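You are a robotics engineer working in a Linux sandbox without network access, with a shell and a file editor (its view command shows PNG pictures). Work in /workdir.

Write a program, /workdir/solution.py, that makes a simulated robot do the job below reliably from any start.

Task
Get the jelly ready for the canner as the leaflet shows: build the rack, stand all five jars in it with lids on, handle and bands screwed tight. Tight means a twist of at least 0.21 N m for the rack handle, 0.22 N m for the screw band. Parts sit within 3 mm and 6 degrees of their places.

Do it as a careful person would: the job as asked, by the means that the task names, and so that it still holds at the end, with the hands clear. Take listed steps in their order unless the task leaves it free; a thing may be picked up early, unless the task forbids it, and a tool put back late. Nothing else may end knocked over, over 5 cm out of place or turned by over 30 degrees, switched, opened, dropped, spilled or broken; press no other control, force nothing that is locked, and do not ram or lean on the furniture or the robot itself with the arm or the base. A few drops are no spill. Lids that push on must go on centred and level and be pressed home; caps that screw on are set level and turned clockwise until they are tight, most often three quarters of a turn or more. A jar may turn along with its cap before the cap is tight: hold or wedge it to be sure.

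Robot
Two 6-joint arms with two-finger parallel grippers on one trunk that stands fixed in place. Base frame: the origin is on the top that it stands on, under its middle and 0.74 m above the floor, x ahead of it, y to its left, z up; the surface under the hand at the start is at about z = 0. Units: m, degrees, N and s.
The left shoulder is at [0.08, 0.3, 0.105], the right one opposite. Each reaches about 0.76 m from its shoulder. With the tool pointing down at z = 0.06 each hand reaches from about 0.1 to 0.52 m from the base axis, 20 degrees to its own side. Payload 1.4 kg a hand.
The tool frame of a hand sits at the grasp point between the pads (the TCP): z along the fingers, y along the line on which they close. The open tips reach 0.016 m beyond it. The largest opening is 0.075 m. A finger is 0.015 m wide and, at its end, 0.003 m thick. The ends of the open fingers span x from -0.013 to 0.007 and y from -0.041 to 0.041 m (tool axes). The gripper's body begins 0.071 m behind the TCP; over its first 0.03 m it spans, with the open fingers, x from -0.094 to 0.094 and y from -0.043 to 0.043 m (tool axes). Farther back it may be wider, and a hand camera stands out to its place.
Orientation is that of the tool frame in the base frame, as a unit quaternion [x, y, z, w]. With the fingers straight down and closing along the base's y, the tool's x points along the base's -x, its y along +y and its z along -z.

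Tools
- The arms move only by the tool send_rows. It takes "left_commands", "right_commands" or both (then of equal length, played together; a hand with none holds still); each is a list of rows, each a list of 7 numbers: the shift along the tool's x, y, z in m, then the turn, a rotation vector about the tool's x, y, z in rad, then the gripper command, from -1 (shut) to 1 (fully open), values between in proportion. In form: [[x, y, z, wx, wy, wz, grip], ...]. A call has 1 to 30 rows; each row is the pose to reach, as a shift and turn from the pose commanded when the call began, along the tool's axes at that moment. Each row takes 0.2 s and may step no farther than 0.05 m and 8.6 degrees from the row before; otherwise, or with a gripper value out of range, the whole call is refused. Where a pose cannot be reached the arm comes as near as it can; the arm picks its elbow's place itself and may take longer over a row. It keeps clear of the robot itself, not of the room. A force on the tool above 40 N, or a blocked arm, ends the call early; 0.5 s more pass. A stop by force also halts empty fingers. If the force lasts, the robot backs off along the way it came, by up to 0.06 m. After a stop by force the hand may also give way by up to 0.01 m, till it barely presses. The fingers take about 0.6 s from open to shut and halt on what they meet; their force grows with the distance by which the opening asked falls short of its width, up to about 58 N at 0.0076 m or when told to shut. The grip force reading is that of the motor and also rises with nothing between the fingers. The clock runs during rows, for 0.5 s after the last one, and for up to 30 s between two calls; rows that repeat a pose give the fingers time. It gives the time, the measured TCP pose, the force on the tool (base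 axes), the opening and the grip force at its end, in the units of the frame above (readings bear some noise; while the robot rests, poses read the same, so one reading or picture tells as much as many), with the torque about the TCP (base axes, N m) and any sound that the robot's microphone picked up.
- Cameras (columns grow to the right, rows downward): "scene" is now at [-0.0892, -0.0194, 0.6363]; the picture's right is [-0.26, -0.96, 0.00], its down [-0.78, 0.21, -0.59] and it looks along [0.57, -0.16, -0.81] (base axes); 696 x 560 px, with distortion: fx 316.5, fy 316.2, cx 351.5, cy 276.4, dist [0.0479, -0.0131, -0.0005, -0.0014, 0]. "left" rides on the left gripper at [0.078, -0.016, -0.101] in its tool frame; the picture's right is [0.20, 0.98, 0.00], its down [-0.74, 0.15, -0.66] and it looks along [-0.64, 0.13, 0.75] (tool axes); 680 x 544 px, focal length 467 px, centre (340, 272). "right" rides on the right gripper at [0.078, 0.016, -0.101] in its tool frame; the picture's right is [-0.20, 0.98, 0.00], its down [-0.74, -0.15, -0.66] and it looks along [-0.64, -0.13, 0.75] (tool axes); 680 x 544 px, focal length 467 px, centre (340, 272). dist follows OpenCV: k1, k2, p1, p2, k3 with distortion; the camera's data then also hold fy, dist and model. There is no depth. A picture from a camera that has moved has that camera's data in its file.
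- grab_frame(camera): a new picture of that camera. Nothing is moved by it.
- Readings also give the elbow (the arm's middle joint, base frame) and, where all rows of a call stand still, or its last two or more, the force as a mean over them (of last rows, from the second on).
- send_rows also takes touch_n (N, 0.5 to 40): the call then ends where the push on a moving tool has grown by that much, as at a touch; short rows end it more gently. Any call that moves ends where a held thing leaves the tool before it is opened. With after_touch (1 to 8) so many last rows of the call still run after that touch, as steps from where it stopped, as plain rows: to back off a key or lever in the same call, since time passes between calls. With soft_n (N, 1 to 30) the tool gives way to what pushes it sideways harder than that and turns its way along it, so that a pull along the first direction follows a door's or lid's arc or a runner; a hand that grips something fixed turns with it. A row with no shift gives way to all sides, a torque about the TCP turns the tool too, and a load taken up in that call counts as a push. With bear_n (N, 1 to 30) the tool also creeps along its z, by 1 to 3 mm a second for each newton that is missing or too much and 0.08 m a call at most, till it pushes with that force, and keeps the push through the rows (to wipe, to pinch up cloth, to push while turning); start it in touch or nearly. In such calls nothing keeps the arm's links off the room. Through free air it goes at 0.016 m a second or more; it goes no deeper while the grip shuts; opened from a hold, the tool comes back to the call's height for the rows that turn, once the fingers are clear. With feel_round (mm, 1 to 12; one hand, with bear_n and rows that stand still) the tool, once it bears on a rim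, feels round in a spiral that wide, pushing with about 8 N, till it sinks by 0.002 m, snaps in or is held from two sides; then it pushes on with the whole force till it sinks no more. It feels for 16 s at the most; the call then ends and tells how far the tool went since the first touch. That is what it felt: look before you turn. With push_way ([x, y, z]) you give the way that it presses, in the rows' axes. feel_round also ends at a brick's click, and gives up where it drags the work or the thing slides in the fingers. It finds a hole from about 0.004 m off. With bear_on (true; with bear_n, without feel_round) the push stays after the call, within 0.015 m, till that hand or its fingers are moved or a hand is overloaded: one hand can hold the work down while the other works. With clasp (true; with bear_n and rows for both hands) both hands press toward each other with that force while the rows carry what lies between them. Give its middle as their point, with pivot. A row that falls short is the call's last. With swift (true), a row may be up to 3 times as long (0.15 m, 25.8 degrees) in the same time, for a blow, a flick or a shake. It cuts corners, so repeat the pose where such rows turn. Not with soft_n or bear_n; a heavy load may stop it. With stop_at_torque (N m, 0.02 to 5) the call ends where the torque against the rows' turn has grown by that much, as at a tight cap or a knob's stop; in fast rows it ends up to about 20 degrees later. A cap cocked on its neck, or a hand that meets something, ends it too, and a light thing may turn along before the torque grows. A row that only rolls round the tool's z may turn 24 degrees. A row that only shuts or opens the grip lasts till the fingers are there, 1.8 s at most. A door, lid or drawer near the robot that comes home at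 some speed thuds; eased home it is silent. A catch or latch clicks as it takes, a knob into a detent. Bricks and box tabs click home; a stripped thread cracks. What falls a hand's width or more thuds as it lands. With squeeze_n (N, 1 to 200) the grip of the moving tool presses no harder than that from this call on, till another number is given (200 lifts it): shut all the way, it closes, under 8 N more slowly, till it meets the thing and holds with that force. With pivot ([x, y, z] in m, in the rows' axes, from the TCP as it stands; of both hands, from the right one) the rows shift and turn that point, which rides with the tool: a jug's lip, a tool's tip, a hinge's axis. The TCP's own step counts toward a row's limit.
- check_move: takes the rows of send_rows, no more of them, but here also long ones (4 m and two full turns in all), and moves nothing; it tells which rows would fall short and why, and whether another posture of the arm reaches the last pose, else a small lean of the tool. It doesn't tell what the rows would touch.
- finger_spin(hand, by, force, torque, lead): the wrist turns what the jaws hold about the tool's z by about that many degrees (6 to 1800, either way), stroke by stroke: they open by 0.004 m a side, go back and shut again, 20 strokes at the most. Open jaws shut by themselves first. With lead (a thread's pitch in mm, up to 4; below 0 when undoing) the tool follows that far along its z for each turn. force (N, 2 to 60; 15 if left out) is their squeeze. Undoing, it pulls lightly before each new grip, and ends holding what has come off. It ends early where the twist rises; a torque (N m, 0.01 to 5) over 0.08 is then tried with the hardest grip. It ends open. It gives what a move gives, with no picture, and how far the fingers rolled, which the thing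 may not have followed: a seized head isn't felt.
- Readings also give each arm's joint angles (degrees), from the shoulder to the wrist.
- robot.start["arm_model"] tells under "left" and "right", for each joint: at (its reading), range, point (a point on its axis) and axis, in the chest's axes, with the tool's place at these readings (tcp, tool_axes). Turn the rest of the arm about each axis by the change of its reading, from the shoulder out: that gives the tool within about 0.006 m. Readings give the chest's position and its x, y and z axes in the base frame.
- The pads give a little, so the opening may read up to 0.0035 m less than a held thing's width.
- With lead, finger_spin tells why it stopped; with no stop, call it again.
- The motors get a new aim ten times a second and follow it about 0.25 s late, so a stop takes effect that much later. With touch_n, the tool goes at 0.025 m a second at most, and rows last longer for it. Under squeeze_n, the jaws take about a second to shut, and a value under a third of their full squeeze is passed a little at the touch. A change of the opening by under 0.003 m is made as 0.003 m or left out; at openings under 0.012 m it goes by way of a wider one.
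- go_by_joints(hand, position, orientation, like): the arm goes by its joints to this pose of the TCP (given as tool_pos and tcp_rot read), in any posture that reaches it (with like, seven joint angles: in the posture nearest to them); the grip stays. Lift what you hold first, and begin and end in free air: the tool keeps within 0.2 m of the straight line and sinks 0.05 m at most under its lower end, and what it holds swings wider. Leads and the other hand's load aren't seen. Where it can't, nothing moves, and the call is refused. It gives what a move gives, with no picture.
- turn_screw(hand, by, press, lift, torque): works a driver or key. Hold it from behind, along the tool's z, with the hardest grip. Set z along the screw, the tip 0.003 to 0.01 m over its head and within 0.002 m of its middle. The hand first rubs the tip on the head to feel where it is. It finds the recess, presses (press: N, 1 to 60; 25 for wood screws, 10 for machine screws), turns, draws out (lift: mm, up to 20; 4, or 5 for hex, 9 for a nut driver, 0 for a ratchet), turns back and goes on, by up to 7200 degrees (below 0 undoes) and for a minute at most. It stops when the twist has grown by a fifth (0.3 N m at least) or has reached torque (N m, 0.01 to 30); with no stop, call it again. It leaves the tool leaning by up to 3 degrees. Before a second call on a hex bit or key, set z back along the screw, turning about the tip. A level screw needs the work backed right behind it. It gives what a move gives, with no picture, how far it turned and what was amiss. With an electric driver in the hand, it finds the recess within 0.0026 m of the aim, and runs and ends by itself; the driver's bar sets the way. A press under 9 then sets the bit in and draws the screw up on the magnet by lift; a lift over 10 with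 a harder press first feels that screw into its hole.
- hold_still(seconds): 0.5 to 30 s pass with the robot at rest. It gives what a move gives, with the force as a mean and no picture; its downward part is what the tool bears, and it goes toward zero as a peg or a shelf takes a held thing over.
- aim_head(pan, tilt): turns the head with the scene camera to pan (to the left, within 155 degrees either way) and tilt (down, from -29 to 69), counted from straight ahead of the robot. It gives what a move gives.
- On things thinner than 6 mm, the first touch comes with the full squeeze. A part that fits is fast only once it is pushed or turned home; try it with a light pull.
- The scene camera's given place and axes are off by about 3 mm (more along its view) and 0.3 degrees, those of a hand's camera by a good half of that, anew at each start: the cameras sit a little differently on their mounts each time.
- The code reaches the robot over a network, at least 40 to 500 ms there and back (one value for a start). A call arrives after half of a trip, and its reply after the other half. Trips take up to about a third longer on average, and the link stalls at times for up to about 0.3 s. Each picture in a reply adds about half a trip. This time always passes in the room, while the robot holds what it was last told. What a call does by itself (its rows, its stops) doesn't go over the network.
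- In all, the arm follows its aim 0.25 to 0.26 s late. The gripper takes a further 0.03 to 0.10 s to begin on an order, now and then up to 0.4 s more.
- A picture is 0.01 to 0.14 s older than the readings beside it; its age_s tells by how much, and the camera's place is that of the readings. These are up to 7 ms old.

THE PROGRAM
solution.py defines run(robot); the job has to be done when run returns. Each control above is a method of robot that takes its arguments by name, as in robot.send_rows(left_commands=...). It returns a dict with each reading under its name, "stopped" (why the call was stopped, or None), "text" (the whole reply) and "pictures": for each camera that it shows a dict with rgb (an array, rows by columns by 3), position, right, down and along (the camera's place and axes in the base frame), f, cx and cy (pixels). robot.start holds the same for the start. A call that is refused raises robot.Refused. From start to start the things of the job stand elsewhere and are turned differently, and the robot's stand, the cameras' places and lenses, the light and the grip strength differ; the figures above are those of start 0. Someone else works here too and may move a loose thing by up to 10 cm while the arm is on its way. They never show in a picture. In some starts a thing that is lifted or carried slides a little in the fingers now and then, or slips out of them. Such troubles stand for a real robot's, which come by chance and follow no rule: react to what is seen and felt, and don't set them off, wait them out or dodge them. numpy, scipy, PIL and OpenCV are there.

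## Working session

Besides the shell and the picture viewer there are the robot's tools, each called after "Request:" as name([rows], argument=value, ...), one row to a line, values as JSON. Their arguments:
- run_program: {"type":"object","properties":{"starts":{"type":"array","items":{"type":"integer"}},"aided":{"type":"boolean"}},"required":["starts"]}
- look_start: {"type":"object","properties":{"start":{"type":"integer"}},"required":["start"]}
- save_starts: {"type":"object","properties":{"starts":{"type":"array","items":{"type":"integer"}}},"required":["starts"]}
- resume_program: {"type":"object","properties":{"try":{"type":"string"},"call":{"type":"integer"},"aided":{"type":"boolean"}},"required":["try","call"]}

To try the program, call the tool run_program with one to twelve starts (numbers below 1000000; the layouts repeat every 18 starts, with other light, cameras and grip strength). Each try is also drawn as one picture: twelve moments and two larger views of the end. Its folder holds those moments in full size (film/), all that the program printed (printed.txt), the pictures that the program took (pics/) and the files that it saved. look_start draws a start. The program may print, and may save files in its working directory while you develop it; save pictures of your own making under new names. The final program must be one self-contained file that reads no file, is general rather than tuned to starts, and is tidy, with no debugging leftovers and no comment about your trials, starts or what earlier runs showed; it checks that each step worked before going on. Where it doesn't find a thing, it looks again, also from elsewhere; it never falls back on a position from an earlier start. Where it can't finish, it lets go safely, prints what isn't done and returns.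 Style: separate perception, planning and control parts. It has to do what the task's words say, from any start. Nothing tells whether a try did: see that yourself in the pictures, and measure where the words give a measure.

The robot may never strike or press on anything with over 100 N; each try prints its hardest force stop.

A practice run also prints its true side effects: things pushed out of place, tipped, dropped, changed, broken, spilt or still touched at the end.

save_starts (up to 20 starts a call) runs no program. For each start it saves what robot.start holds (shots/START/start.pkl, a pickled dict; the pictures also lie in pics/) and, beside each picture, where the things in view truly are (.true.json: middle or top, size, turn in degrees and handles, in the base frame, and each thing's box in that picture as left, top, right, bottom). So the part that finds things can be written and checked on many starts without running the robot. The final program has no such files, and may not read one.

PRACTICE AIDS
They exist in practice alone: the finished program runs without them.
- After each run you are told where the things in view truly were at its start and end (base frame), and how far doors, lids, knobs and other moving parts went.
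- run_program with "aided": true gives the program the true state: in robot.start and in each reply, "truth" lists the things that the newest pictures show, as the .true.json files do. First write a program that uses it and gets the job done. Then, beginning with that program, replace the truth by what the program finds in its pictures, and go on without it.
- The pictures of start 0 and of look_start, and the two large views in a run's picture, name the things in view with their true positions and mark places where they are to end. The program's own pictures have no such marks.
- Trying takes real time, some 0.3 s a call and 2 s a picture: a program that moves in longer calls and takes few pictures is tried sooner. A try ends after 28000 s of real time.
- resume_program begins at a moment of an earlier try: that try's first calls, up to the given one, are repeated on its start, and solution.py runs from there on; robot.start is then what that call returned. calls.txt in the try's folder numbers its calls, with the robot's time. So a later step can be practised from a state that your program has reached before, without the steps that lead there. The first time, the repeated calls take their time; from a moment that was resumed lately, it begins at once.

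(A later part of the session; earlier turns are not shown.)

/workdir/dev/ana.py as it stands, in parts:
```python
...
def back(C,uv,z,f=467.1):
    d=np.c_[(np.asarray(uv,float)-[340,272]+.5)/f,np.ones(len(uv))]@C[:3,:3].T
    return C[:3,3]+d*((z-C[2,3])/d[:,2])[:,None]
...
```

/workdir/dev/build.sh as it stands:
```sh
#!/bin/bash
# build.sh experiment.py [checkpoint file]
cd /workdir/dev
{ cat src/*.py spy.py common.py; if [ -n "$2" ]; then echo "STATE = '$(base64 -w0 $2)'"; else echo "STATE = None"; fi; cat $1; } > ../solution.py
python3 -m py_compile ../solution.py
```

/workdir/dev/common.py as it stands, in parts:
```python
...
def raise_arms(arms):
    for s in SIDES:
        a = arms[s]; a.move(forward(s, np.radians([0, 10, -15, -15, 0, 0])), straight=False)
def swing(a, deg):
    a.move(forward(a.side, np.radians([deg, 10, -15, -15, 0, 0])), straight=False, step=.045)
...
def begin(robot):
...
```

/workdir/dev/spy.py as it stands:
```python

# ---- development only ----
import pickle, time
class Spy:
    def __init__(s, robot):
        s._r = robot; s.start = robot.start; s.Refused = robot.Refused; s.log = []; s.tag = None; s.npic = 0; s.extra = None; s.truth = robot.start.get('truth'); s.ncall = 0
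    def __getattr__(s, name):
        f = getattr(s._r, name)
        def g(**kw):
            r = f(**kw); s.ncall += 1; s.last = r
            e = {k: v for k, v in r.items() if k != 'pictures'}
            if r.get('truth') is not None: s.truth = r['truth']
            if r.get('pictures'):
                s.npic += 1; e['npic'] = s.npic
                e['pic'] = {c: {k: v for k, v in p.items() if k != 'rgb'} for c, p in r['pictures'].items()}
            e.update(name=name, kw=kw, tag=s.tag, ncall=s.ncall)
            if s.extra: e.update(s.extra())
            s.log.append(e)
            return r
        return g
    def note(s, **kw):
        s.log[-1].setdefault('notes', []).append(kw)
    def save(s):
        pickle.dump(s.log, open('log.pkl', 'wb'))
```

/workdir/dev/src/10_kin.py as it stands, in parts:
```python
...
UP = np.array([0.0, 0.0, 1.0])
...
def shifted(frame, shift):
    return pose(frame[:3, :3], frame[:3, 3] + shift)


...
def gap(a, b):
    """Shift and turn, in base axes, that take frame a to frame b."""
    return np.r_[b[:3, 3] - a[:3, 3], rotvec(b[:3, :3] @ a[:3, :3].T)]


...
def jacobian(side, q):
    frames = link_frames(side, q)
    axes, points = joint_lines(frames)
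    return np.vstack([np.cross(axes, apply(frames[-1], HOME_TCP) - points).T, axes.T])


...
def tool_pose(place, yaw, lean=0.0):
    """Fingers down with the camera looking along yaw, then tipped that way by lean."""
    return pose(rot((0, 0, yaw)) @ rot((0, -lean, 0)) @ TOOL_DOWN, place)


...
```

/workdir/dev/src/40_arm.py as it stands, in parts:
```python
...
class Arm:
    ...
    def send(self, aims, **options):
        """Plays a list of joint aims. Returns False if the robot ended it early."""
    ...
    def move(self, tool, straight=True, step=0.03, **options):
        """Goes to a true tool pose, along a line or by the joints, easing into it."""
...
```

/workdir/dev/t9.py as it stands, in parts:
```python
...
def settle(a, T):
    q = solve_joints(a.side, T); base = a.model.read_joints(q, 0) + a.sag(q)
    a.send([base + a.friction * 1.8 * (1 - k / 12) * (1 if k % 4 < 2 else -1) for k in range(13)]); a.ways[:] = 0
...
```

Request:
run_program(starts=[2,5], aided=true)

```text
start 2: the program ran to its end; ended at 207 s after 190 calls; force stops 0; side effects: none; picture: runs/026_start2/film.png
truly, at the start (base frame, m): canning rack plate middle [0.345, -0.128, 0.026], turned -2.0 degrees; rack spacer middle [0.394, -0.289, 0.021], turned 89.0 degrees; jar divider middle [0.396, -0.416, 0.015], turned -90.0 degrees; small jelly jar middle [0.472, 0.253, 0.039], turned -90.0 degrees; flat jar lid middle [0.397, 0.077, 0.019], turned -90.0 degrees; small jelly jar middle [0.472, 0.165, 0.039], turned -90.0 degrees; flat jar lid middle [0.322, 0.253, 0.019], turned -90.0 degrees; small jelly jar middle [0.472, 0.077, 0.039], turned -90.0 degrees; flat jar lid middle [0.322, 0.165, 0.019], turned -90.0 degrees; small jelly jar middle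 [0.397, 0.253, 0.039], turned -90.0 degrees; flat jar lid middle [0.322, 0.077, 0.019], turned -90.0 degrees; small jelly jar middle [0.397, 0.165, 0.039], turned -90.0 degrees; flat jar lid middle [0.247, 0.253, 0.019], turned -90.0 degrees; rack handle middle [0.476, -0.528, 0.064], turned -90.0 degrees; screw band middle [0.199, 0.17, 0.012], turned 175.0 degrees; screw band middle [0.15, 0.085, 0.007], turned -103.0 degrees
truly, at the end (base frame, m): canning rack plate middle [0.345, -0.128, 0.026], turned -2.0 degrees; rack spacer middle [0.394, -0.289, 0.021], turned 89.0 degrees; jar divider middle [0.396, -0.416, 0.015], turned -90.0 degrees; small jelly jar middle [0.472, 0.253, 0.039], turned -90.0 degrees; flat jar lid middle [0.397, 0.077, 0.019], turned -90.0 degrees; small jelly jar middle [0.472, 0.165, 0.039], turned -90.0 degrees; flat jar lid middle [0.322, 0.253, 0.019], turned -90.0 degrees; small jelly jar middle [0.472, 0.077, 0.039], turned -90.0 degrees; flat jar lid middle [0.322, 0.165, 0.019], turned -90.0 degrees; small jelly jar middle [0.397, 0.253, 0.039], turned -90.0 degrees; flat jar lid middle [0.322, 0.077, 0.019], turned -90.0 degrees; small jelly jar middle [0.397, 0.165, 0.039], turned -90.0 degrees; flat jar lid middle [0.247, 0.253, 0.019], turned -90.0 degrees; rack handle middle [0.476, -0.528, 0.064], turned -90.0 degrees; screw band middle [0.199, 0.17, 0.012], turned 175.0 degrees; screw band middle [0.15, 0.085, 0.007], turned -103.0 degrees
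4 1 [ 0.01  0.03  0.02  0.01  0.01 -0.01 -0.01  0.45  0.53  0.53  0.53  0.53  0.53  0.53] lag 0.44 others [ 0.13 -0.05 -0.09  0.53  0.02  0.  ]
4 -1 [ 0.   -0.    0.01 -0.   -0.   -0.   -0.01 -0.01  0.01  0.01  0.01 -0.1  -0.1  -0.12 -0.1  -0.2  -0.2  -0.2  -0.36 -0.34 -0.34 -0.58] lag -0.52 others [-0.04  0.08 -0.12 -0.58  0.01 -0.03]
5 1 [-0.06  0.    0.   -0.01  0.11  0.    0.03  0.03  0.34  0.22  0.23  0.23  0.23  0.23] lag 0.78 others [-0.1  -0.03 -0.01 -0.    0.23 -0.07]
5 -1 [ 0.    0.    0.    0.    0.    0.1   0.06  0.1   0.1  -0.09  0.01  0.02 -0.01  0.01 -0.21 -0.11 -0.11 -0.11 -0.11 -0.11 -0.21 -0.22] lag -0.54 others [ 0.11 -0.14 -0.05  0.02 -0.22  0.07]
1 1 [0.   0.   0.04 0.1  0.11 0.15 0.35 0.31 0.39 0.39 0.38 0.38 0.62 0.59] lag 0.45 others [ 0.59  0.01 -0.01 -0.   -0.03 -0.16]
1 -1 [ 0.02 -0.18 -0.07 -0.01 -0.07 -0.07 -0.2  -0.25 -0.23 -0.23 -0.25 -0.18 -0.26 -0.33 -0.35 -0.35 -0.35 -0.35 -0.51 -0.52 -0.75 -0.76] lag -0.33 others [-0.76 -0.02  0.07 -0.02  0.06  0.02]
2 1 [-0.    0.    0.    0.04  0.19  0.23  0.23  0.25  0.64  0.65  0.69  0.7   0.7   0.73] lag 0.7 others [-0.07  0.73 -0.04  0.09  0.01  0.04]
2 -1 [-0.01  0.03  0.03  0.03  0.03  0.04  0.    0.02  0.02 -0.07 -0.06 -0.03 -0.07 -0.07 -0.06 -0.06 -0.06 -0.72 -0.7  -0.72 -0.71 -0.7 ] lag -0.8 others [-0.04 -0.7  -0.17  0.08 -0.03 -0.08]
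3 1 [-0.    0.   -0.    0.01  0.33  0.34  0.35  0.57  0.59  0.66  0.68  0.71  0.71  0.72] lag 0.52 others [-0.01 -0.05  0.72 -0.01  0.    0.  ]
3 -1 [ 0.   -0.03  0.   -0.   -0.04 -0.04 -0.04 -0.07 -0.05 -0.05 -0.09 -0.09 -0.14 -0.18 -0.23 -0.23 -0.47 -0.5  -0.67 -0.68 -0.68 -0.69] lag -0.33 others [ 0.05  0.03 -0.69 -0.03  0.04  0.07]

start 5: the program ran to its end; ended at 201 s after 190 calls; force stops 0; side effects: none; picture: runs/026_start5/film.png
truly, at the start (base frame, m): canning rack plate middle [0.358, 0.164, 0.026], turned -84.0 degrees; rack spacer middle [0.502, 0.064, 0.013], turned 107.0 degrees; jar divider middle [0.406, -0.125, 0.015], turned -90.0 degrees; small jelly jar middle [0.509, 0.556, 0.039], turned -12.0 degrees; flat jar lid middle [0.397, 0.377, 0.019], turned -90.0 degrees; small jelly jar middle [0.486, 0.449, 0.039], turned -169.0 degrees; flat jar lid middle [0.322, 0.553, 0.019], turned -90.0 degrees; small jelly jar middle [0.493, 0.348, 0.039], turned -43.0 degrees; flat jar lid middle [0.322, 0.465, 0.019], turned -90.0 degrees; small jelly jar middle [0.397, 0.553, 0.039], turned -90.0 degrees; flat jar lid middle [0.322, 0.377, 0.019], turned -90.0 degrees; small jelly jar middle [0.389, 0.438, 0.039], turned 179.0 degrees; flat jar lid middle [0.247, 0.553, 0.019], turned -90.0 degrees; rack handle middle [0.335, -0.258, 0.016], turned -133.0 degrees; screw band middle [0.061, 0.549, 0.007], turned 25.0 degrees; screw band middle [0.238, 0.333, 0.015], turned 34.0 degrees
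truly, at the end (base frame, m): canning rack plate middle [0.358, 0.164, 0.026], turned -84.0 degrees; rack spacer middle [0.502, 0.064, 0.013], turned 107.0 degrees; jar divider middle [0.406, -0.125, 0.015], turned -90.0 degrees; small jelly jar middle [0.509, 0.556, 0.039], turned -12.0 degrees; flat jar lid middle [0.397, 0.377, 0.019], turned -90.0 degrees; small jelly jar middle [0.486, 0.449, 0.039], turned -169.0 degrees; flat jar lid middle [0.322, 0.553, 0.019], turned -90.0 degrees; small jelly jar middle [0.493, 0.348, 0.039], turned -43.0 degrees; flat jar lid middle [0.322, 0.465, 0.019], turned -90.0 degrees; small jelly jar middle [0.397, 0.553, 0.039], turned -90.0 degrees; flat jar lid middle [0.322, 0.377, 0.019], turned -90.0 degrees; small jelly jar middle [0.389, 0.438, 0.039], turned 179.0 degrees; flat jar lid middle [0.247, 0.553, 0.019], turned -90.0 degrees; rack handle middle [0.335, -0.258, 0.016], turned -133.0 degrees; screw band middle [0.061, 0.549, 0.007], turned 25.0 degrees; screw band middle [0.238, 0.333, 0.015], turned 34.0 degrees
4 1 [ 0.02 -0.02 -0.01 -0.01  0.    0.    0.    0.27  0.26  0.39  0.4   0.39  0.39  0.41] lag 0.58 others [-0.05  0.02 -0.03  0.41 -0.03  0.03]
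4 -1 [ 0.    0.   -0.01 -0.01 -0.   -0.    0.01  0.01 -0.07 -0.07 -0.07 -0.07 -0.07 -0.07 -0.09 -0.09 -0.09 -0.33 -0.33 -0.35 -0.57 -0.56] lag -0.4 others [-0.02 -0.   -0.06 -0.56 -0.04 -0.02]
5 1 [ 0.    0.   -0.07 -0.07  0.25  0.24  0.24  0.24  0.24  0.35  0.36  0.35  0.35  0.34] lag 0.67 others [-0.15  0.01 -0.08  0.13  0.34 -0.09]
5 -1 [ 0.    0.01  0.01  0.03  0.03 -0.02 -0.02 -0.01 -0.12 -0.03 -0.03 -0.03 -0.   -0.03 -0.3  -0.3  -0.3  -0.3  -0.3  -0.32 -0.52 -0.42] lag -0.45 others [ 0.1  -0.04  0.04 -0.05 -0.42  0.03]
1 1 [0.   0.01 0.13 0.13 0.21 0.21 0.22 0.34 0.29 0.46 0.44 0.44 0.45 0.48] lag 0.49 others [ 0.48 -0.04 -0.01 -0.03  0.03 -0.28]
1 -1 [-0.    0.    0.   -0.11 -0.04 -0.04 -0.11 -0.11 -0.09 -0.22 -0.22 -0.28 -0.28 -0.31 -0.3  -0.31 -0.34 -0.47 -0.47 -0.69 -0.69 -0.81] lag -0.24 others [-0.81  0.01 -0.01  0.01  0.    0.12]
2 1 [0.04 0.03 0.02 0.04 0.35 0.37 0.37 0.36 0.35 0.45 0.44 0.43 0.45 0.43] lag 0.91 others [-0.14  0.43  0.14 -0.1  -0.09  0.  ]
2 -1 [ 0.01  0.11  0.11  0.11  0.3   0.23  0.23  0.23  0.23  0.23  0.21  0.21  0.21  0.22  0.03  0.02  0.02  0.04  0.02 -0.26 -0.26 -0.48] lag -0.81 others [ 0.04 -0.48 -0.18  0.04  0.04  0.  ]
3 1 [0.04 0.05 0.04 0.04 0.05 0.06 0.07 0.08 0.09 0.08 0.09 0.13 0.36 0.36] lag 0.58 others [-0.07 -0.03  0.36 -0.   -0.04 -0.03]
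3 -1 [ 0.02  0.02  0.04  0.03  0.    0.01  0.01 -0.01 -0.02 -0.02 -0.02 -0.05 -0.07 -0.09 -0.1  -0.2  -0.16 -0.2  -0.22 -0.38 -0.42 -0.47] lag -0.49 others [ 0.04  0.04 -0.47 -0.03  0.04  0.02]
```

```bash
cd /workdir/dev; cat > t9_.py <<'E'
def run(robot):
    R, arms, kw = begin(robot); a = arms['right']; rng = np.random.default_rng(0)
    try:
        raise_arms(arms)
        for mode in ('wrist', 'wrist2', 'j14', 'dither'):
            res = []
            for trial in range(6):
                T = tool_pose((.3 + rng.normal() * .03, -.2 + rng.normal() * .03, .09), .4 + rng.normal() * .5, rng.random() * .5); a.move(shifted(T, .025 * UP)); a.move(T, step=.01)
                row = [gap(T, a.tool)[:3] * 1e3]; js = [0, 3] if mode == 'j14' else [3, 4]
                lead = np.zeros(6); lead[js] = a.friction[js] * .8; off = np.zeros(3)
                centre = a.read + a.bias
                for it in range(4):
                    miss = -gap(T, a.tool)[:3]
                    if mode == 'dither':
                        if it: off += .4 * miss
                        settle(a, shifted(T, off))
                    else:
                        dq = np.linalg.solve(jacobian('right', a.q)[:2][:, js], miss[:2])
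                        if it == 0: end = centre + lead
                        end[js] += dq * (1 if it == 0 else .8); back = end.copy(); back[js] -= np.radians(2.2)
                        a.send([back, back, (back + end) / 2, end] if mode != 'wrist2' else [back, back, back + (end - back) * .4, back + (end - back) * .7, back + (end - back) * .9, end])
                    row.append(gap(T, a.tool)[:3] * 1e3)
                res.append(row)
            res = np.array(res); print(mode, 'z rms', np.sqrt((res[..., 2] ** 2).mean(0))); print(np.linalg.norm(res[..., :2], axis=2).T)
        swing(a, 0)
    finally:
        R.save()
E
cat tb.py t9_.py > t9.py; ./build.sh t9.py
```

```text
(no output)
```

Request:
run_program(starts=[2,4], aided=true)

```text
start 2: the program ran to its end; ended at 308 s after 147 calls; force stops 0; side effects: none; picture: runs/027_start2/film.png
truly, at the start (base frame, m): canning rack plate middle [0.345, -0.128, 0.026], turned -2.0 degrees; rack spacer middle [0.394, -0.289, 0.021], turned 89.0 degrees; jar divider middle [0.396, -0.416, 0.015], turned -90.0 degrees; small jelly jar middle [0.472, 0.253, 0.039], turned -90.0 degrees; flat jar lid middle [0.397, 0.077, 0.019], turned -90.0 degrees; small jelly jar middle [0.472, 0.165, 0.039], turned -90.0 degrees; flat jar lid middle [0.322, 0.253, 0.019], turned -90.0 degrees; small jelly jar middle [0.472, 0.077, 0.039], turned -90.0 degrees; flat jar lid middle [0.322, 0.165, 0.019], turned -90.0 degrees; small jelly jar middle [0.397, 0.253, 0.039], turned -90.0 degrees; flat jar lid middle [0.322, 0.077, 0.019], turned -90.0 degrees; small jelly jar middle [0.397, 0.165, 0.039], turned -90.0 degrees; flat jar lid middle [0.247, 0.253, 0.019], turned -90.0 degrees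; rack handle middle [0.476, -0.528, 0.064], turned -90.0 degrees; screw band middle [0.199, 0.17, 0.012], turned 175.0 degrees; screw band middle [0.15, 0.085, 0.007], turned -103.0 degrees
truly, at the end (base frame, m): canning rack plate middle [0.345, -0.128, 0.026], turned -2.0 degrees; rack spacer middle [0.394, -0.289, 0.021], turned 89.0 degrees; jar divider middle [0.396, -0.416, 0.015], turned -90.0 degrees; small jelly jar middle [0.472, 0.253, 0.039], turned -90.0 degrees; flat jar lid middle [0.397, 0.077, 0.019], turned -90.0 degrees; small jelly jar middle [0.472, 0.165, 0.039], turned -90.0 degrees; flat jar lid middle [0.322, 0.253, 0.019], turned -90.0 degrees; small jelly jar middle [0.472, 0.077, 0.039], turned -90.0 degrees; flat jar lid middle [0.322, 0.165, 0.019], turned -90.0 degrees; small jelly jar middle [0.397, 0.253, 0.039], turned -90.0 degrees; flat jar lid middle [0.322, 0.077, 0.019], turned -90.0 degrees; small jelly jar middle [0.397, 0.165, 0.039], turned -90.0 degrees; flat jar lid middle [0.247, 0.253, 0.019], turned -90.0 degrees; rack handle middle [0.476, -0.528, 0.064], turned -90.0 degrees; screw band middle [0.199, 0.17, 0.012], turned 175.0 degrees; screw band middle [0.15, 0.085, 0.007], turned -103.0 degrees
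wrist z rms [0.6 0.8 0.7 0.8 0.5]
[[1.3 0.6 0.6 1.1 0.3 1.5]
 [0.2 2.2 0.5 1.  2.2 1. ]
 [0.8 0.4 0.4 1.1 0.4 2.1]
 [1.4 2.8 0.8 1.3 0.6 1.7]
 [1.5 1.1 1.1 1.  1.  1.9]]
wrist2 z rms [1.3 1.3 1.4 1.3 1.3]
[[1.4 1.4 1.5 0.6 0.3 1.9]
 [0.4 0.9 1.  1.6 0.4 0.9]
 [1.5 0.6 1.2 0.5 1.5 1.1]
 [1.9 0.7 0.3 0.9 0.1 0.6]
 [1.6 0.4 0.3 1.4 0.7 0.7]]
j14 z rms [0.4 0.6 0.7 0.7 0.4]
[[0.9 0.3 0.8 0.2 1.  1.9]
 [1.1 1.5 1.7 1.7 1.7 1.1]
 [0.9 1.5 1.2 1.6 0.4 1.8]
 [1.  0.1 1.6 1.2 1.3 0.7]
 [1.2 0.8 1.  0.7 0.7 0.8]]
dither z rms [1.4 0.5 0.8 0.7 0.6]
[[0.4 0.4 1.6 0.5 0.4 0.8]
 [1.7 1.4 0.9 0.5 0.7 1.4]
 [2.  1.6 1.1 0.3 0.7 1.1]
 [0.4 0.4 0.7 0.3 0.6 0.3]
 [1.3 0.4 0.8 1.3 0.8 1. ]]

start 4: the program ran to its end; ended at 279 s after 147 calls; force stops 0; side effects: none; picture: runs/027_start4/film.png
truly, at the start (base frame, m): canning rack plate middle [0.356, -0.132, 0.026], turned -90.0 degrees; rack spacer middle [0.498, -0.215, 0.013], turned -44.0 degrees; jar divider middle [0.406, -0.425, 0.015], turned -90.0 degrees; small jelly jar middle [0.497, 0.236, 0.039], turned 167.0 degrees; flat jar lid middle [0.404, 0.059, 0.019], turned -88.0 degrees; small jelly jar middle [0.494, 0.114, 0.039], turned -90.0 degrees; flat jar lid middle [0.324, 0.232, 0.019], turned -88.0 degrees; small jelly jar middle [0.487, 0.036, 0.039], turned 109.0 degrees; flat jar lid middle [0.326, 0.144, 0.019], turned -88.0 degrees; small jelly jar middle [0.399, 0.235, 0.039], turned -88.0 degrees; flat jar lid middle [0.329, 0.056, 0.019], turned -88.0 degrees; small jelly jar middle [0.417, 0.132, 0.039], turned 177.0 degrees; flat jar lid middle [0.249, 0.23, 0.019], turned -88.0 degrees; screw band middle [0.094, 0.027, 0.007], turned -166.0 degrees; screw band middle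 [0.064, 0.156, 0.007], turned 142.0 degrees; screw band middle [0.254, -0.302, 0.015], turned -34.0 degrees
truly, at the end (base frame, m): canning rack plate middle [0.356, -0.132, 0.026], turned -90.0 degrees; rack spacer middle [0.498, -0.215, 0.013], turned -44.0 degrees; jar divider middle [0.406, -0.425, 0.015], turned -90.0 degrees; small jelly jar middle [0.497, 0.236, 0.039], turned 167.0 degrees; flat jar lid middle [0.404, 0.059, 0.019], turned -88.0 degrees; small jelly jar middle [0.494, 0.114, 0.039], turned -90.0 degrees; flat jar lid middle [0.324, 0.232, 0.019], turned -88.0 degrees; small jelly jar middle [0.487, 0.036, 0.039], turned 109.0 degrees; flat jar lid middle [0.326, 0.144, 0.019], turned -88.0 degrees; small jelly jar middle [0.399, 0.235, 0.039], turned -88.0 degrees; flat jar lid middle [0.329, 0.056, 0.019], turned -88.0 degrees; small jelly jar middle [0.417, 0.132, 0.039], turned 177.0 degrees; flat jar lid middle [0.249, 0.23, 0.019], turned -88.0 degrees; rack handle middle [0.408, -0.551, 0.021], turned 3.0 degrees; screw band middle [0.094, 0.027, 0.007], turned -166.0 degrees; screw band middle [0.064, 0.156, 0.007], turned 142.0 degrees
wrist z rms [1.1 1.4 1.3 1.2 1.1]
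[[1.9 1.6 1.5 1.1 1.1 1. ]
 [2.4 1.2 1.1 0.4 0.4 1.5]
 [1.6 0.4 1.  1.4 0.7 0.7]
 [1.  1.  0.8 1.  1.6 1.3]
 [0.6 1.7 0.5 1.9 1.  1.2]]
wrist2 z rms [1.1 1.  1.  1.  0.9]
[[1.7 0.4 1.4 1.  0.3 1.3]
 [1.3 1.7 0.4 1.3 0.4 0.8]
 [0.7 0.2 0.3 0.9 1.2 1.2]
 [0.1 0.8 1.4 0.9 0.7 0.7]
 [0.5 0.9 1.3 1.3 0.3 0.5]]
j14 z rms [1.1 1.4 1.3 1.4 1.3]
[[1.  1.1 0.8 1.  1.9 0.8]
 [1.  1.5 1.3 1.3 1.7 1. ]
 [0.6 1.1 1.3 0.6 1.  2.9]
 [1.  0.7 0.9 1.  1.7 1.9]
 [0.8 1.1 0.6 0.6 1.1 1.4]]
dither z rms [0.5 1.1 1.1 0.8 0.6]
[[0.6 0.2 1.4 2.4 0.8 1.2]
 [0.7 1.5 0.8 1.6 1.9 1. ]
 [0.9 0.5 1.  0.6 0.8 2.1]
 [0.9 1.9 1.2 0.7 0.8 0.5]
 [1.6 1.2 0.5 0.1 0.6 0.8]]
```

```bash
cd /workdir; ls; ls dev dev/src; wc -l dev/src/*.py dev/*.py; cat dev/build.sh
```

```text
__pycache__
dev
pics
runs
shots
solution.py
start0
tmp
dev:
a2.py
a3.py
a4.py
ana.py
build.sh
cal5.py
cal6.py
common.py
crop.py
e1.py
e2.py
e3.py
e4.py
e5.py
e6.py
exp_base.py
fing.py
fitkin.py
geo.py
kin.py
lib.py
mont.py
scenes.py
spy.py
src
t1.py
t2.py
t2_.py
t3.py
t3_.py
t4.py
t4_.py
t5.py
t5_.py
t6.py
t6_.py
t7.py
t7_.py
t8.py
t8_.py
t9.py
t9_.py
tb.py

dev/src:
00_head.py
10_kin.py
20_view.py
21_hand.py
22_fit.py
23_parts.py
30_room.py
40_arm.py
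    11 dev/src/00_head.py
   148 dev/src/10_kin.py
   181 dev/src/20_view.py
    45 dev/src/21_hand.py
   168 dev/src/22_fit.py
    17 dev/src/23_parts.py
   147 dev/src/30_room.py
   147 dev/src/40_arm.py
    16 dev/a2.py
    22 dev/a3.py
    39 dev/a4.py
    74 dev/ana.py
    32 dev/cal5.py
    39 dev/cal6.py
    50 dev/common.py
    12 dev/crop.py
    41 dev/e1.py
    30 dev/e2.py
    38 dev/e3.py
    16 dev/e4.py
    29 dev/e5.py
    52 dev/e6.py
    65 dev/exp_base.py
    40 dev/fing.py
    17 dev/fitkin.py
    51 dev/geo.py
    60 dev/kin.py
    20 dev/lib.py
    16 dev/mont.py
    12 dev/scenes.py
    24 dev/spy.py
    71 dev/t1.py
    80 dev/t2.py
    29 dev/t2_.py
    91 dev/t3.py
    31 dev/t3_.py
    76 dev/t4.py
    16 dev/t4_.py
   152 dev/t5.py
    44 dev/t5_.py
   123 dev/t6.py
    15 dev/t6_.py
   150 dev/t7.py
    42 dev/t7_.py
   137 dev/t8.py
    29 dev/t8_.py
   135 dev/t9.py
    27 dev/t9_.py
   108 dev/tb.py
  3015 total
#!/bin/bash
# build.sh experiment.py [checkpoint file]
cd /workdir/dev
{ cat src/*.py spy.py common.py; if [ -n "$2" ]; then echo "STATE = '$(base64 -w0 $2)'"; else echo "STATE = None"; fi; cat $1; } > ../solution.py
python3 -m py_compile ../solution.py
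```

```bash
cd /workdir/dev; cat src/00_head.py src/10_kin.py src/20_view.py src/21_hand.py
```

```text
import heapq
import itertools
from dataclasses import dataclass, field
from functools import cache

import cv2
import numpy as np
from scipy.optimize import least_squares, linear_sum_assignment
from scipy.spatial import cKDTree
from scipy.spatial.transform import Rotation

# ---------------------------------------------------------------------------
# Geometry and the arms' kinematics
# ---------------------------------------------------------------------------

UP = np.array([0.0, 0.0, 1.0])
SIDES = ('left', 'right')
BASES = {'left': np.array([0.06, 0.3, 0.0]), 'right': np.array([0.06, -0.3, 0.0])}
TOOL_DOWN = np.diag([-1.0, 1.0, -1.0])
JOINT_AXES = np.array([[0, 0, 1], [0, 1, 0], [0, 1, 0], [0, 1, 0], [-1, 0, 0], [0, 0, -1]], float)
JOINT_POINTS = np.array([[0, 0, 0], [0.02, 0, 0.105], [0.02, 0, 0.369],
                         [0.265, 0, 0.429], [0.265, 0, 0.355], [0.265, 0, 0.355]])
FULL_OPENING = 0.075
HOME_TCP = np.array([0.221, 0, 0.1887])
JOINT_LOW = np.radians([-148, -88, -55, -178, -88, -118])
JOINT_HIGH = np.radians([148, 118, 85, -2, 88, 118])
LINK_MASSES = ((1, 1.47, (0.02, 0, 0.24)), (2, 1.0, (0.14, 0, 0.42)), (3, 0.47, (0.29, 0, 0.39)),
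               (4, 0.4, (0.265, 0, 0.34)), (5, 0.75, (0.255, 0, 0.28)))


def unit(v):
    return np.asarray(v, float) / np.linalg.norm(v)


def wrap(angle):
    return (angle + np.pi) % (2 * np.pi) - np.pi


def bearing(v):
    return np.arctan2(v[1], v[0])


def heading(angle):
    return np.array([np.cos(angle), np.sin(angle), 0.0])


def rot(vector):
    return cv2.Rodrigues(np.asarray(vector, float))[0]


def rotvec(matrix):
    return Rotation.from_matrix(matrix).as_rotvec()


def pose(turn=None, place=(0, 0, 0)):
    matrix = np.eye(4)
    if turn is not None:
        matrix[:3, :3] = turn
    matrix[:3, 3] = place
    return matrix


def inverse(frame):
    return pose(frame[:3, :3].T, -frame[:3, :3].T @ frame[:3, 3])


def apply(frame, points):
    return np.asarray(points, float) @ frame[:3, :3].T + frame[:3, 3]


def shifted(frame, shift):
    return pose(frame[:3, :3], frame[:3, 3] + shift)


def nudge(six):
    return pose(rot(six[3:6]), six[:3])


def gap(a, b):
    """Shift and turn, in base axes, that take frame a to frame b."""
    return np.r_[b[:3, 3] - a[:3, 3], rotvec(b[:3, :3] @ a[:3, :3].T)]


def blend(a, b, part):
    step = gap(a, b) * part
    return pose(rot(step[3:]) @ a[:3, :3], a[:3, 3] + step[:3])


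def nearest_rotation(columns):
    u, _, v = np.linalg.svd(np.column_stack(columns))
    return u @ v


def link_frames(side, q):
    frame, frames = pose(place=BASES[side]), []
    for axis, point, angle in zip(JOINT_AXES, JOINT_POINTS, q):
        turn = rot(axis * angle)
        frame = frame @ pose(turn, point - turn @ point)
        frames.append(frame)
    return frames


def forward(side, q):
    return link_frames(side, q)[-1] @ pose(TOOL_DOWN, HOME_TCP)


def joint_lines(frames):
    axes = np.array([f[:3, :3] @ axis for f, axis in zip(frames, JOINT_AXES)])
    points = np.array([apply(f, point) for f, point in zip(frames, JOINT_POINTS)])
    return axes, points


def jacobian(side, q):
    frames = link_frames(side, q)
    axes, points = joint_lines(frames)
    return np.vstack([np.cross(axes, apply(frames[-1], HOME_TCP) - points).T, axes.T])


def gravity_torques(q):
    frames = link_frames('left', q)
    axes, points = joint_lines(frames)
    torques = np.zeros(6)
    for link, mass, centre in LINK_MASSES:
        arm = apply(frames[link], centre) - points
        torques[:link + 1] += 9.81 * mass * (axes[:, 1] * arm[:, 0] - axes[:, 0] * arm[:, 1])[:link + 1]
    return torques


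def solve_joints(side, tool):
    """The joint angles that give this tool pose, or None beyond the arm's length."""
    wrist = apply(tool, (-0.044, 0, -0.1663)) - BASES[side]
    swing = bearing(wrist)
    m = rot((0, 0, -swing)) @ tool[:3, :3] @ TOOL_DOWN
    pitch = np.arctan2(m[0, 2], m[2, 2])
    out = np.hypot(wrist[0], wrist[1]) + 0.074 * np.sin(pitch) - 0.02
    high = wrist[2] + 0.074 * np.cos(pitch) - 0.105
    upper, fore = 0.264, np.hypot(0.245, 0.06)
    cosine = (out ** 2 + high ** 2 - upper ** 2 - fore ** 2) / (2 * upper * fore)
    if abs(cosine) > 1:
        return None
    bend = np.arccos(cosine)
    shoulder = np.arctan2(out, high) - np.arctan2(fore * np.sin(bend), upper + fore * cosine)
    elbow = bend - np.arctan2(0.245, 0.06)
    return np.array([swing, shoulder, elbow, pitch - shoulder - elbow,
                     np.arcsin(np.clip(m[1, 2], -1, 1)), -np.arctan2(m[1, 0], m[1, 1])])


def tool_pose(place, yaw, lean=0.0):
    """Fingers down with the camera looking along yaw, then tipped that way by lean."""
    return pose(rot((0, 0, yaw)) @ rot((0, -lean, 0)) @ TOOL_DOWN, place)


def camera_mount(side):
    s = 1 if side == 'right' else -1
    turn = nearest_rotation([(-0.203 * s, 0.9792, 0), (-0.7385, -0.1535 * s, -0.6567),
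                             (-0.643, -0.133 * s, 0.7542)])
    return pose(turn, (0.0778, 0.0161 * s, -0.1013))


# ---------------------------------------------------------------------------
# Perception: pictures and the rack plate
# ---------------------------------------------------------------------------

PLATE_RADIUS, PLATE_TOP = 0.104, 0.006
PLATE_HOLES = np.array([radius * heading(2 * np.pi * k / count)
                        for radius, count in ((0.028, 10), (0.048, 15), (0.068, 20), (0.088, 25))
                        for k in range(count)])


class View:
    """An undistorted picture with its camera's pose and the part of it that the robot hides."""

    def __init__(self, picture, frame=None):
        self.rgb = np.ascontiguousarray(picture['rgb'])
        self.focal = picture['f']
        self.centre = np.array([picture['cx'], picture['cy']]) - 0.5
        self.matrix = np.array([[self.focal, 0, self.centre[0]], [0, self.focal, self.centre[1]], [0, 0, 1]])
        if 'dist' in picture:
            lens = self.matrix.copy()
            lens[1, 1] = picture['fy']
            self.rgb = cv2.undistort(self.rgb, lens, np.array(picture['dist'], float), None, self.matrix)
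        self.told = pose(nearest_rotation([picture[k] for k in ('right', 'down', 'along')]), picture['position'])
        self.frame = self.told if frame is None else frame
        self.hidden = np.zeros(self.rgb.shape[:2], np.uint8)
        self.tensor = None

    @property
    def eye(self):
        return self.frame[:3, 3]

    def slopes(self):
        """The colour structure tensor (xx, xy, yy) of the picture's log tones."""
        if self.tensor is None:
            tone = np.log(cv2.GaussianBlur(self.rgb.astype(np.float32), (0, 0), 0.7) + 30)
            du, dv = (cv2.Sobel(tone, cv2.CV_32F, *order) / 4 for order in ((1, 0), (0, 1)))
            self.tensor = np.dstack([(du * du).sum(2), (du * dv).sum(2), (dv * dv).sum(2)])
        return self.tensor

    def project(self, points):
        local = (np.asarray(points, float) - self.eye) @ self.frame[:3, :3]
        return local[..., :2] / np.maximum(local[..., 2:], 1e-3) * self.focal + self.centre

    def rays(self, pixels):
        flat = (np.asarray(pixels, float) - self.centre) / self.focal
        return np.concatenate([flat, np.ones(flat.shape[:-1] + (1,))], -1) @ self.frame[:3, :3].T

    def on_level(self, pixels, height):
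        rays = self.rays(pixels)
        return self.eye + rays * (height - self.eye[2]) / np.minimum(rays[..., 2:], -1e-3)

    def shows(self, pixels, border=3):
        rows, columns = self.hidden.shape
        u, v = pixels[..., 0], pixels[..., 1]
        inside = (u > border) & (v > border) & (u < columns - 1 - border) & (v < rows - 1 - border)
        return inside & (self.hidden[np.where(inside, v, 0).astype(int), np.where(inside, u, 0).astype(int)] == 0)

    def hide(self, corners, spare=3):
        """Masks the outline of a convex body."""
        ahead = corners[(corners - self.eye) @ self.frame[:3, 2] > 0.004]
        if len(ahead) > 2:
            hull = cv2.convexHull(np.clip(self.project(ahead), -9000, 9000).round().astype(np.int32))
            cv2.fillConvexPoly(self.hidden, hull, 1)
            cv2.polylines(self.hidden, [hull], True, 1, 2 * spare + 1)


def sample(image, pixels):
    grid = np.asarray(pixels, np.float32).reshape(-1, pixels.shape[-2], 2)
    values = cv2.remap(image, grid, None, cv2.INTER_LINEAR, borderMode=cv2.BORDER_REPLICATE)
    return values.reshape(pixels.shape[:-1] + image.shape[2:])


def dark_spots(view):
    """Centres of small dark grey ellipses, in pixels."""
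    grey = cv2.GaussianBlur(view.rgb.astype(np.float32).mean(2), (0, 0), 0.8)
    ground = cv2.morphologyEx(grey, cv2.MORPH_CLOSE, cv2.getStructuringElement(cv2.MORPH_ELLIPSE, (31, 31)))
    count, labels, boxes, centres = cv2.connectedComponentsWithStats((grey < 0.8 * ground).astype(np.uint8))
    spots = []
    for label in range(1, count):
        left, top, wide, high, area = boxes[label]
        if not 14 < area < 700:
            continue
        patch = labels[top:top + high, left:left + wide] == label
        thin, long = np.linalg.eigvalsh(np.cov(np.nonzero(patch)))
        colour = view.rgb[top:top + high, left:left + wide][patch].mean(0)
        if long < 8 * thin and area > 3.8 * np.pi * np.sqrt(thin * long) and np.ptp(colour) < 0.3 * colour.max():
            spots.append(centres[label])
    spots = np.reshape(spots, (-1, 2))
    return spots[view.shows(spots, 8)]


def grow_hole_match(seen, placed, seed):
    """Extends a match of two holes to all seen ones. Returns which fit, and their holes."""
    holes = cKDTree(PLATE_HOLES[:, :2])
    for reach in (0.04, 0.06, 0.09, 0.3, 0.3):
        miss, index = holes.query(placed)
        use = (miss < 0.004) & (np.linalg.norm(seen - seen[seed], axis=1) < reach)
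        if use.sum() < 6:
            return np.zeros(len(seen), bool), index
        if reach < 0.05:
            spread = np.c_[seen, np.ones(len(seen))]
            placed = spread @ np.linalg.lstsq(spread[use], PLATE_HOLES[index[use], :2], rcond=None)[0]
        elif (mapping := cv2.findHomography(seen[use], PLATE_HOLES[index[use], :2])[0]) is not None:
            placed = cv2.perspectiveTransform(seen[None], mapping)[0]
    miss, index = holes.query(placed)
    return miss < 0.0008, index


def match_holes(seen):
    """Pairs spots, given on the plate's level, with the hole pattern."""
    near, holes = cKDTree(seen), cKDTree(PLATE_HOLES[:, :2])
    spots, pattern = seen @ (1, 1j), PLATE_HOLES[:, :2] @ (1, 1j)
    one_fifth = np.flatnonzero((np.angle(pattern) + 0.01) % (2 * np.pi) < 0.4 * np.pi)
    best = np.zeros(len(seen), bool), None
    for a in np.argsort(near.query(seen, 7)[0].sum(1))[:4]:
        b = near.query(seen[a], 2)[1][1]
        for i in one_fifth:
            for j in holes.query(PLATE_HOLES[i, :2], 7)[1][1:]:
                scale = (pattern[j] - pattern[i]) / (spots[b] - spots[a])
                if 0.75 < abs(scale) < 1.3:
                    placed = (spots - spots[a]) * scale + pattern[i]
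                    match = grow_hole_match(seen, np.c_[placed.real, placed.imag], a)
                    best = max(best, match, key=lambda m: m[0].sum())
        if best[0].sum() > 0.8 * len(seen):
            break
    return best


def sight_plate(view, middle):
    """The plate's pose in the camera's frame and the number of holes seen, or None."""
    spots = dark_spots(view)
    seen = view.on_level(spots, PLATE_TOP)[:, :2]
    near = np.linalg.norm(seen - middle[:2], axis=1) < 0.15
    if near.sum() < 16:
        return None
    fits, index = match_holes(seen[near])
    if fits.sum() < max(16, 0.55 * near.sum()):
        return None
    holes, spots = PLATE_HOLES[index[fits]], spots[near][fits]
    _, turn, place = cv2.solvePnP(holes, spots, view.matrix, None, flags=cv2.SOLVEPNP_IPPE)
    turn, place = cv2.solvePnPRefineLM(holes, spots, view.matrix, None, turn, place)
    return pose(rot(turn.ravel()), place.ravel()), int(fits.sum())


def plate_pose(values):
    return pose(rot((0, 0, values[2])), (values[0], values[1], PLATE_TOP))


def plate_error(plate, seen):
    """How far a sighting is off the plate's pose; the hole pattern repeats every fifth of a turn."""
    turn = np.round(bearing((inverse(plate) @ seen)[:3, 0]) / (0.4 * np.pi)) * 0.4 * np.pi
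    return gap(plate @ pose(rot((0, 0, turn))), seen)


def calibrate(sightings, mounts):
    """Fits both arms' models and the plate's pose to sightings of the plate.

    Returns the models, the plate's pose and each sighting's remaining error in m."""
    size = len(ArmModel.SPREAD)
    torques = [gravity_torques(s['read']) for s in sightings]

    def seen_plate(models, s, torque):
        model = models[s['side']]
        return forward(s['side'], model.true_joints(s['read'], s['ways'], torque)) @ model.mount @ s['plate']

    def unpack(x):
        return {side: ArmModel(side, mounts[side], x[k * size:(k + 1) * size]) for k, side in enumerate(SIDES)}, plate_pose(x[-3:])

    def errors(x):
        models, plate = unpack(x)
        return np.array([plate_error(plate, seen_plate(models, s, t)) for s, t in zip(sightings, torques)])

    def residuals(x):
        return np.r_[(errors(x) / np.repeat([0.0004, 0.002], 3)).ravel(), x[:-3] / np.tile(ArmModel.SPREAD, 2)]

    first = seen_plate({side: ArmModel(side, mounts[side]) for side in SIDES}, sightings[0], torques[0])
    start = np.r_[np.zeros(2 * size), first[:2, 3], bearing(first[:3, 0])]
    x = least_squares(residuals, start, x_scale=np.r_[np.tile(ArmModel.SPREAD, 2), 0.01, 0.01, 0.04], max_nfev=8).x
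    return *unpack(x), np.linalg.norm(errors(x)[:, :3], axis=1)


# The hand's build in tool axes, in mm. A finger's y counts outward from its pad.
FINGER_EDGE = np.array([(9.8, 30.7, -50.7), (6, 7.4, -12.1), (5.8, 2.6, 15.8), (5.3, 0, 15.4),
                        (-5.4, 0.1, 15.4), (-17.9, 0.1, 1.5), (-49.2, 2.2, -33.2)]) / 1000
FINGER_LEVELS = np.array([(15.5, -5.5, 5.7, 2.6), (1.5, -18, 6, 6.5), (-12, -30, 6.3, 10.5), (-33, -50, 7, 17),
                          (-45, -68, 7, 21), (-50, -91, 7, 23), (-66, -91, 7, 23)]) / 1000    # z, x from, x to, thickness
PALM = np.array([(x, y, z) for x in (-94, 6) for y in (-43, 43) for z in (-62, -86)]) / 1000


def finger_slices(width):
    """For each finger, its cross sections from tip to root as four corners each."""
    return np.array([[[(x, sign * (width / 2 + y), z) for x, y in ((low, 0), (high, 0), (high, thick), (low, thick))]
                      for z, low, high, thick in FINGER_LEVELS] for sign in (-1, 1)])


def hide_hand(view, tool, width):
    for finger in finger_slices(width):
        for piece in zip(finger, finger[1:]):
            view.hide(apply(tool, np.vstack(piece)))
    view.hide(apply(tool, PALM * (1, 1.8, 1)))


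class OpenFingers:
    """The outline of the open fingers as their own camera sees it."""

    middle = np.zeros(3)

    @staticmethod
    def outline(eye):
        pieces = []
        for sign in (-1, 1):
            corners = (FINGER_EDGE + (0, FULL_OPENING / 2, 0)) * (1, sign, 1)
            pieces += [along_line(a, b, count) for a, b, count in zip(corners, corners[1:], (12, 14, 3, 6, 10, 12))]
        return tuple(map(np.vstack, zip(*pieces)))


def find_mount(side, pictures):
    """Where a hand's camera truly sits, from the open fingers in pictures with differing backgrounds."""
    mount = camera_mount(side)
    view = View(pictures[0], mount)
    view.tensor = np.median([View(picture).slopes() for picture in pictures], 0)
    guesses = [pose(place=mount[:3, 2] * depth) for depth in (-0.004, 0, 0.004)]
    fingers, fit = fit_outline(view, OpenFingers, guesses, np.full(6, 0.003), 0.005)
    return inverse(fingers) @ mount if fit > 0.55 else None
```

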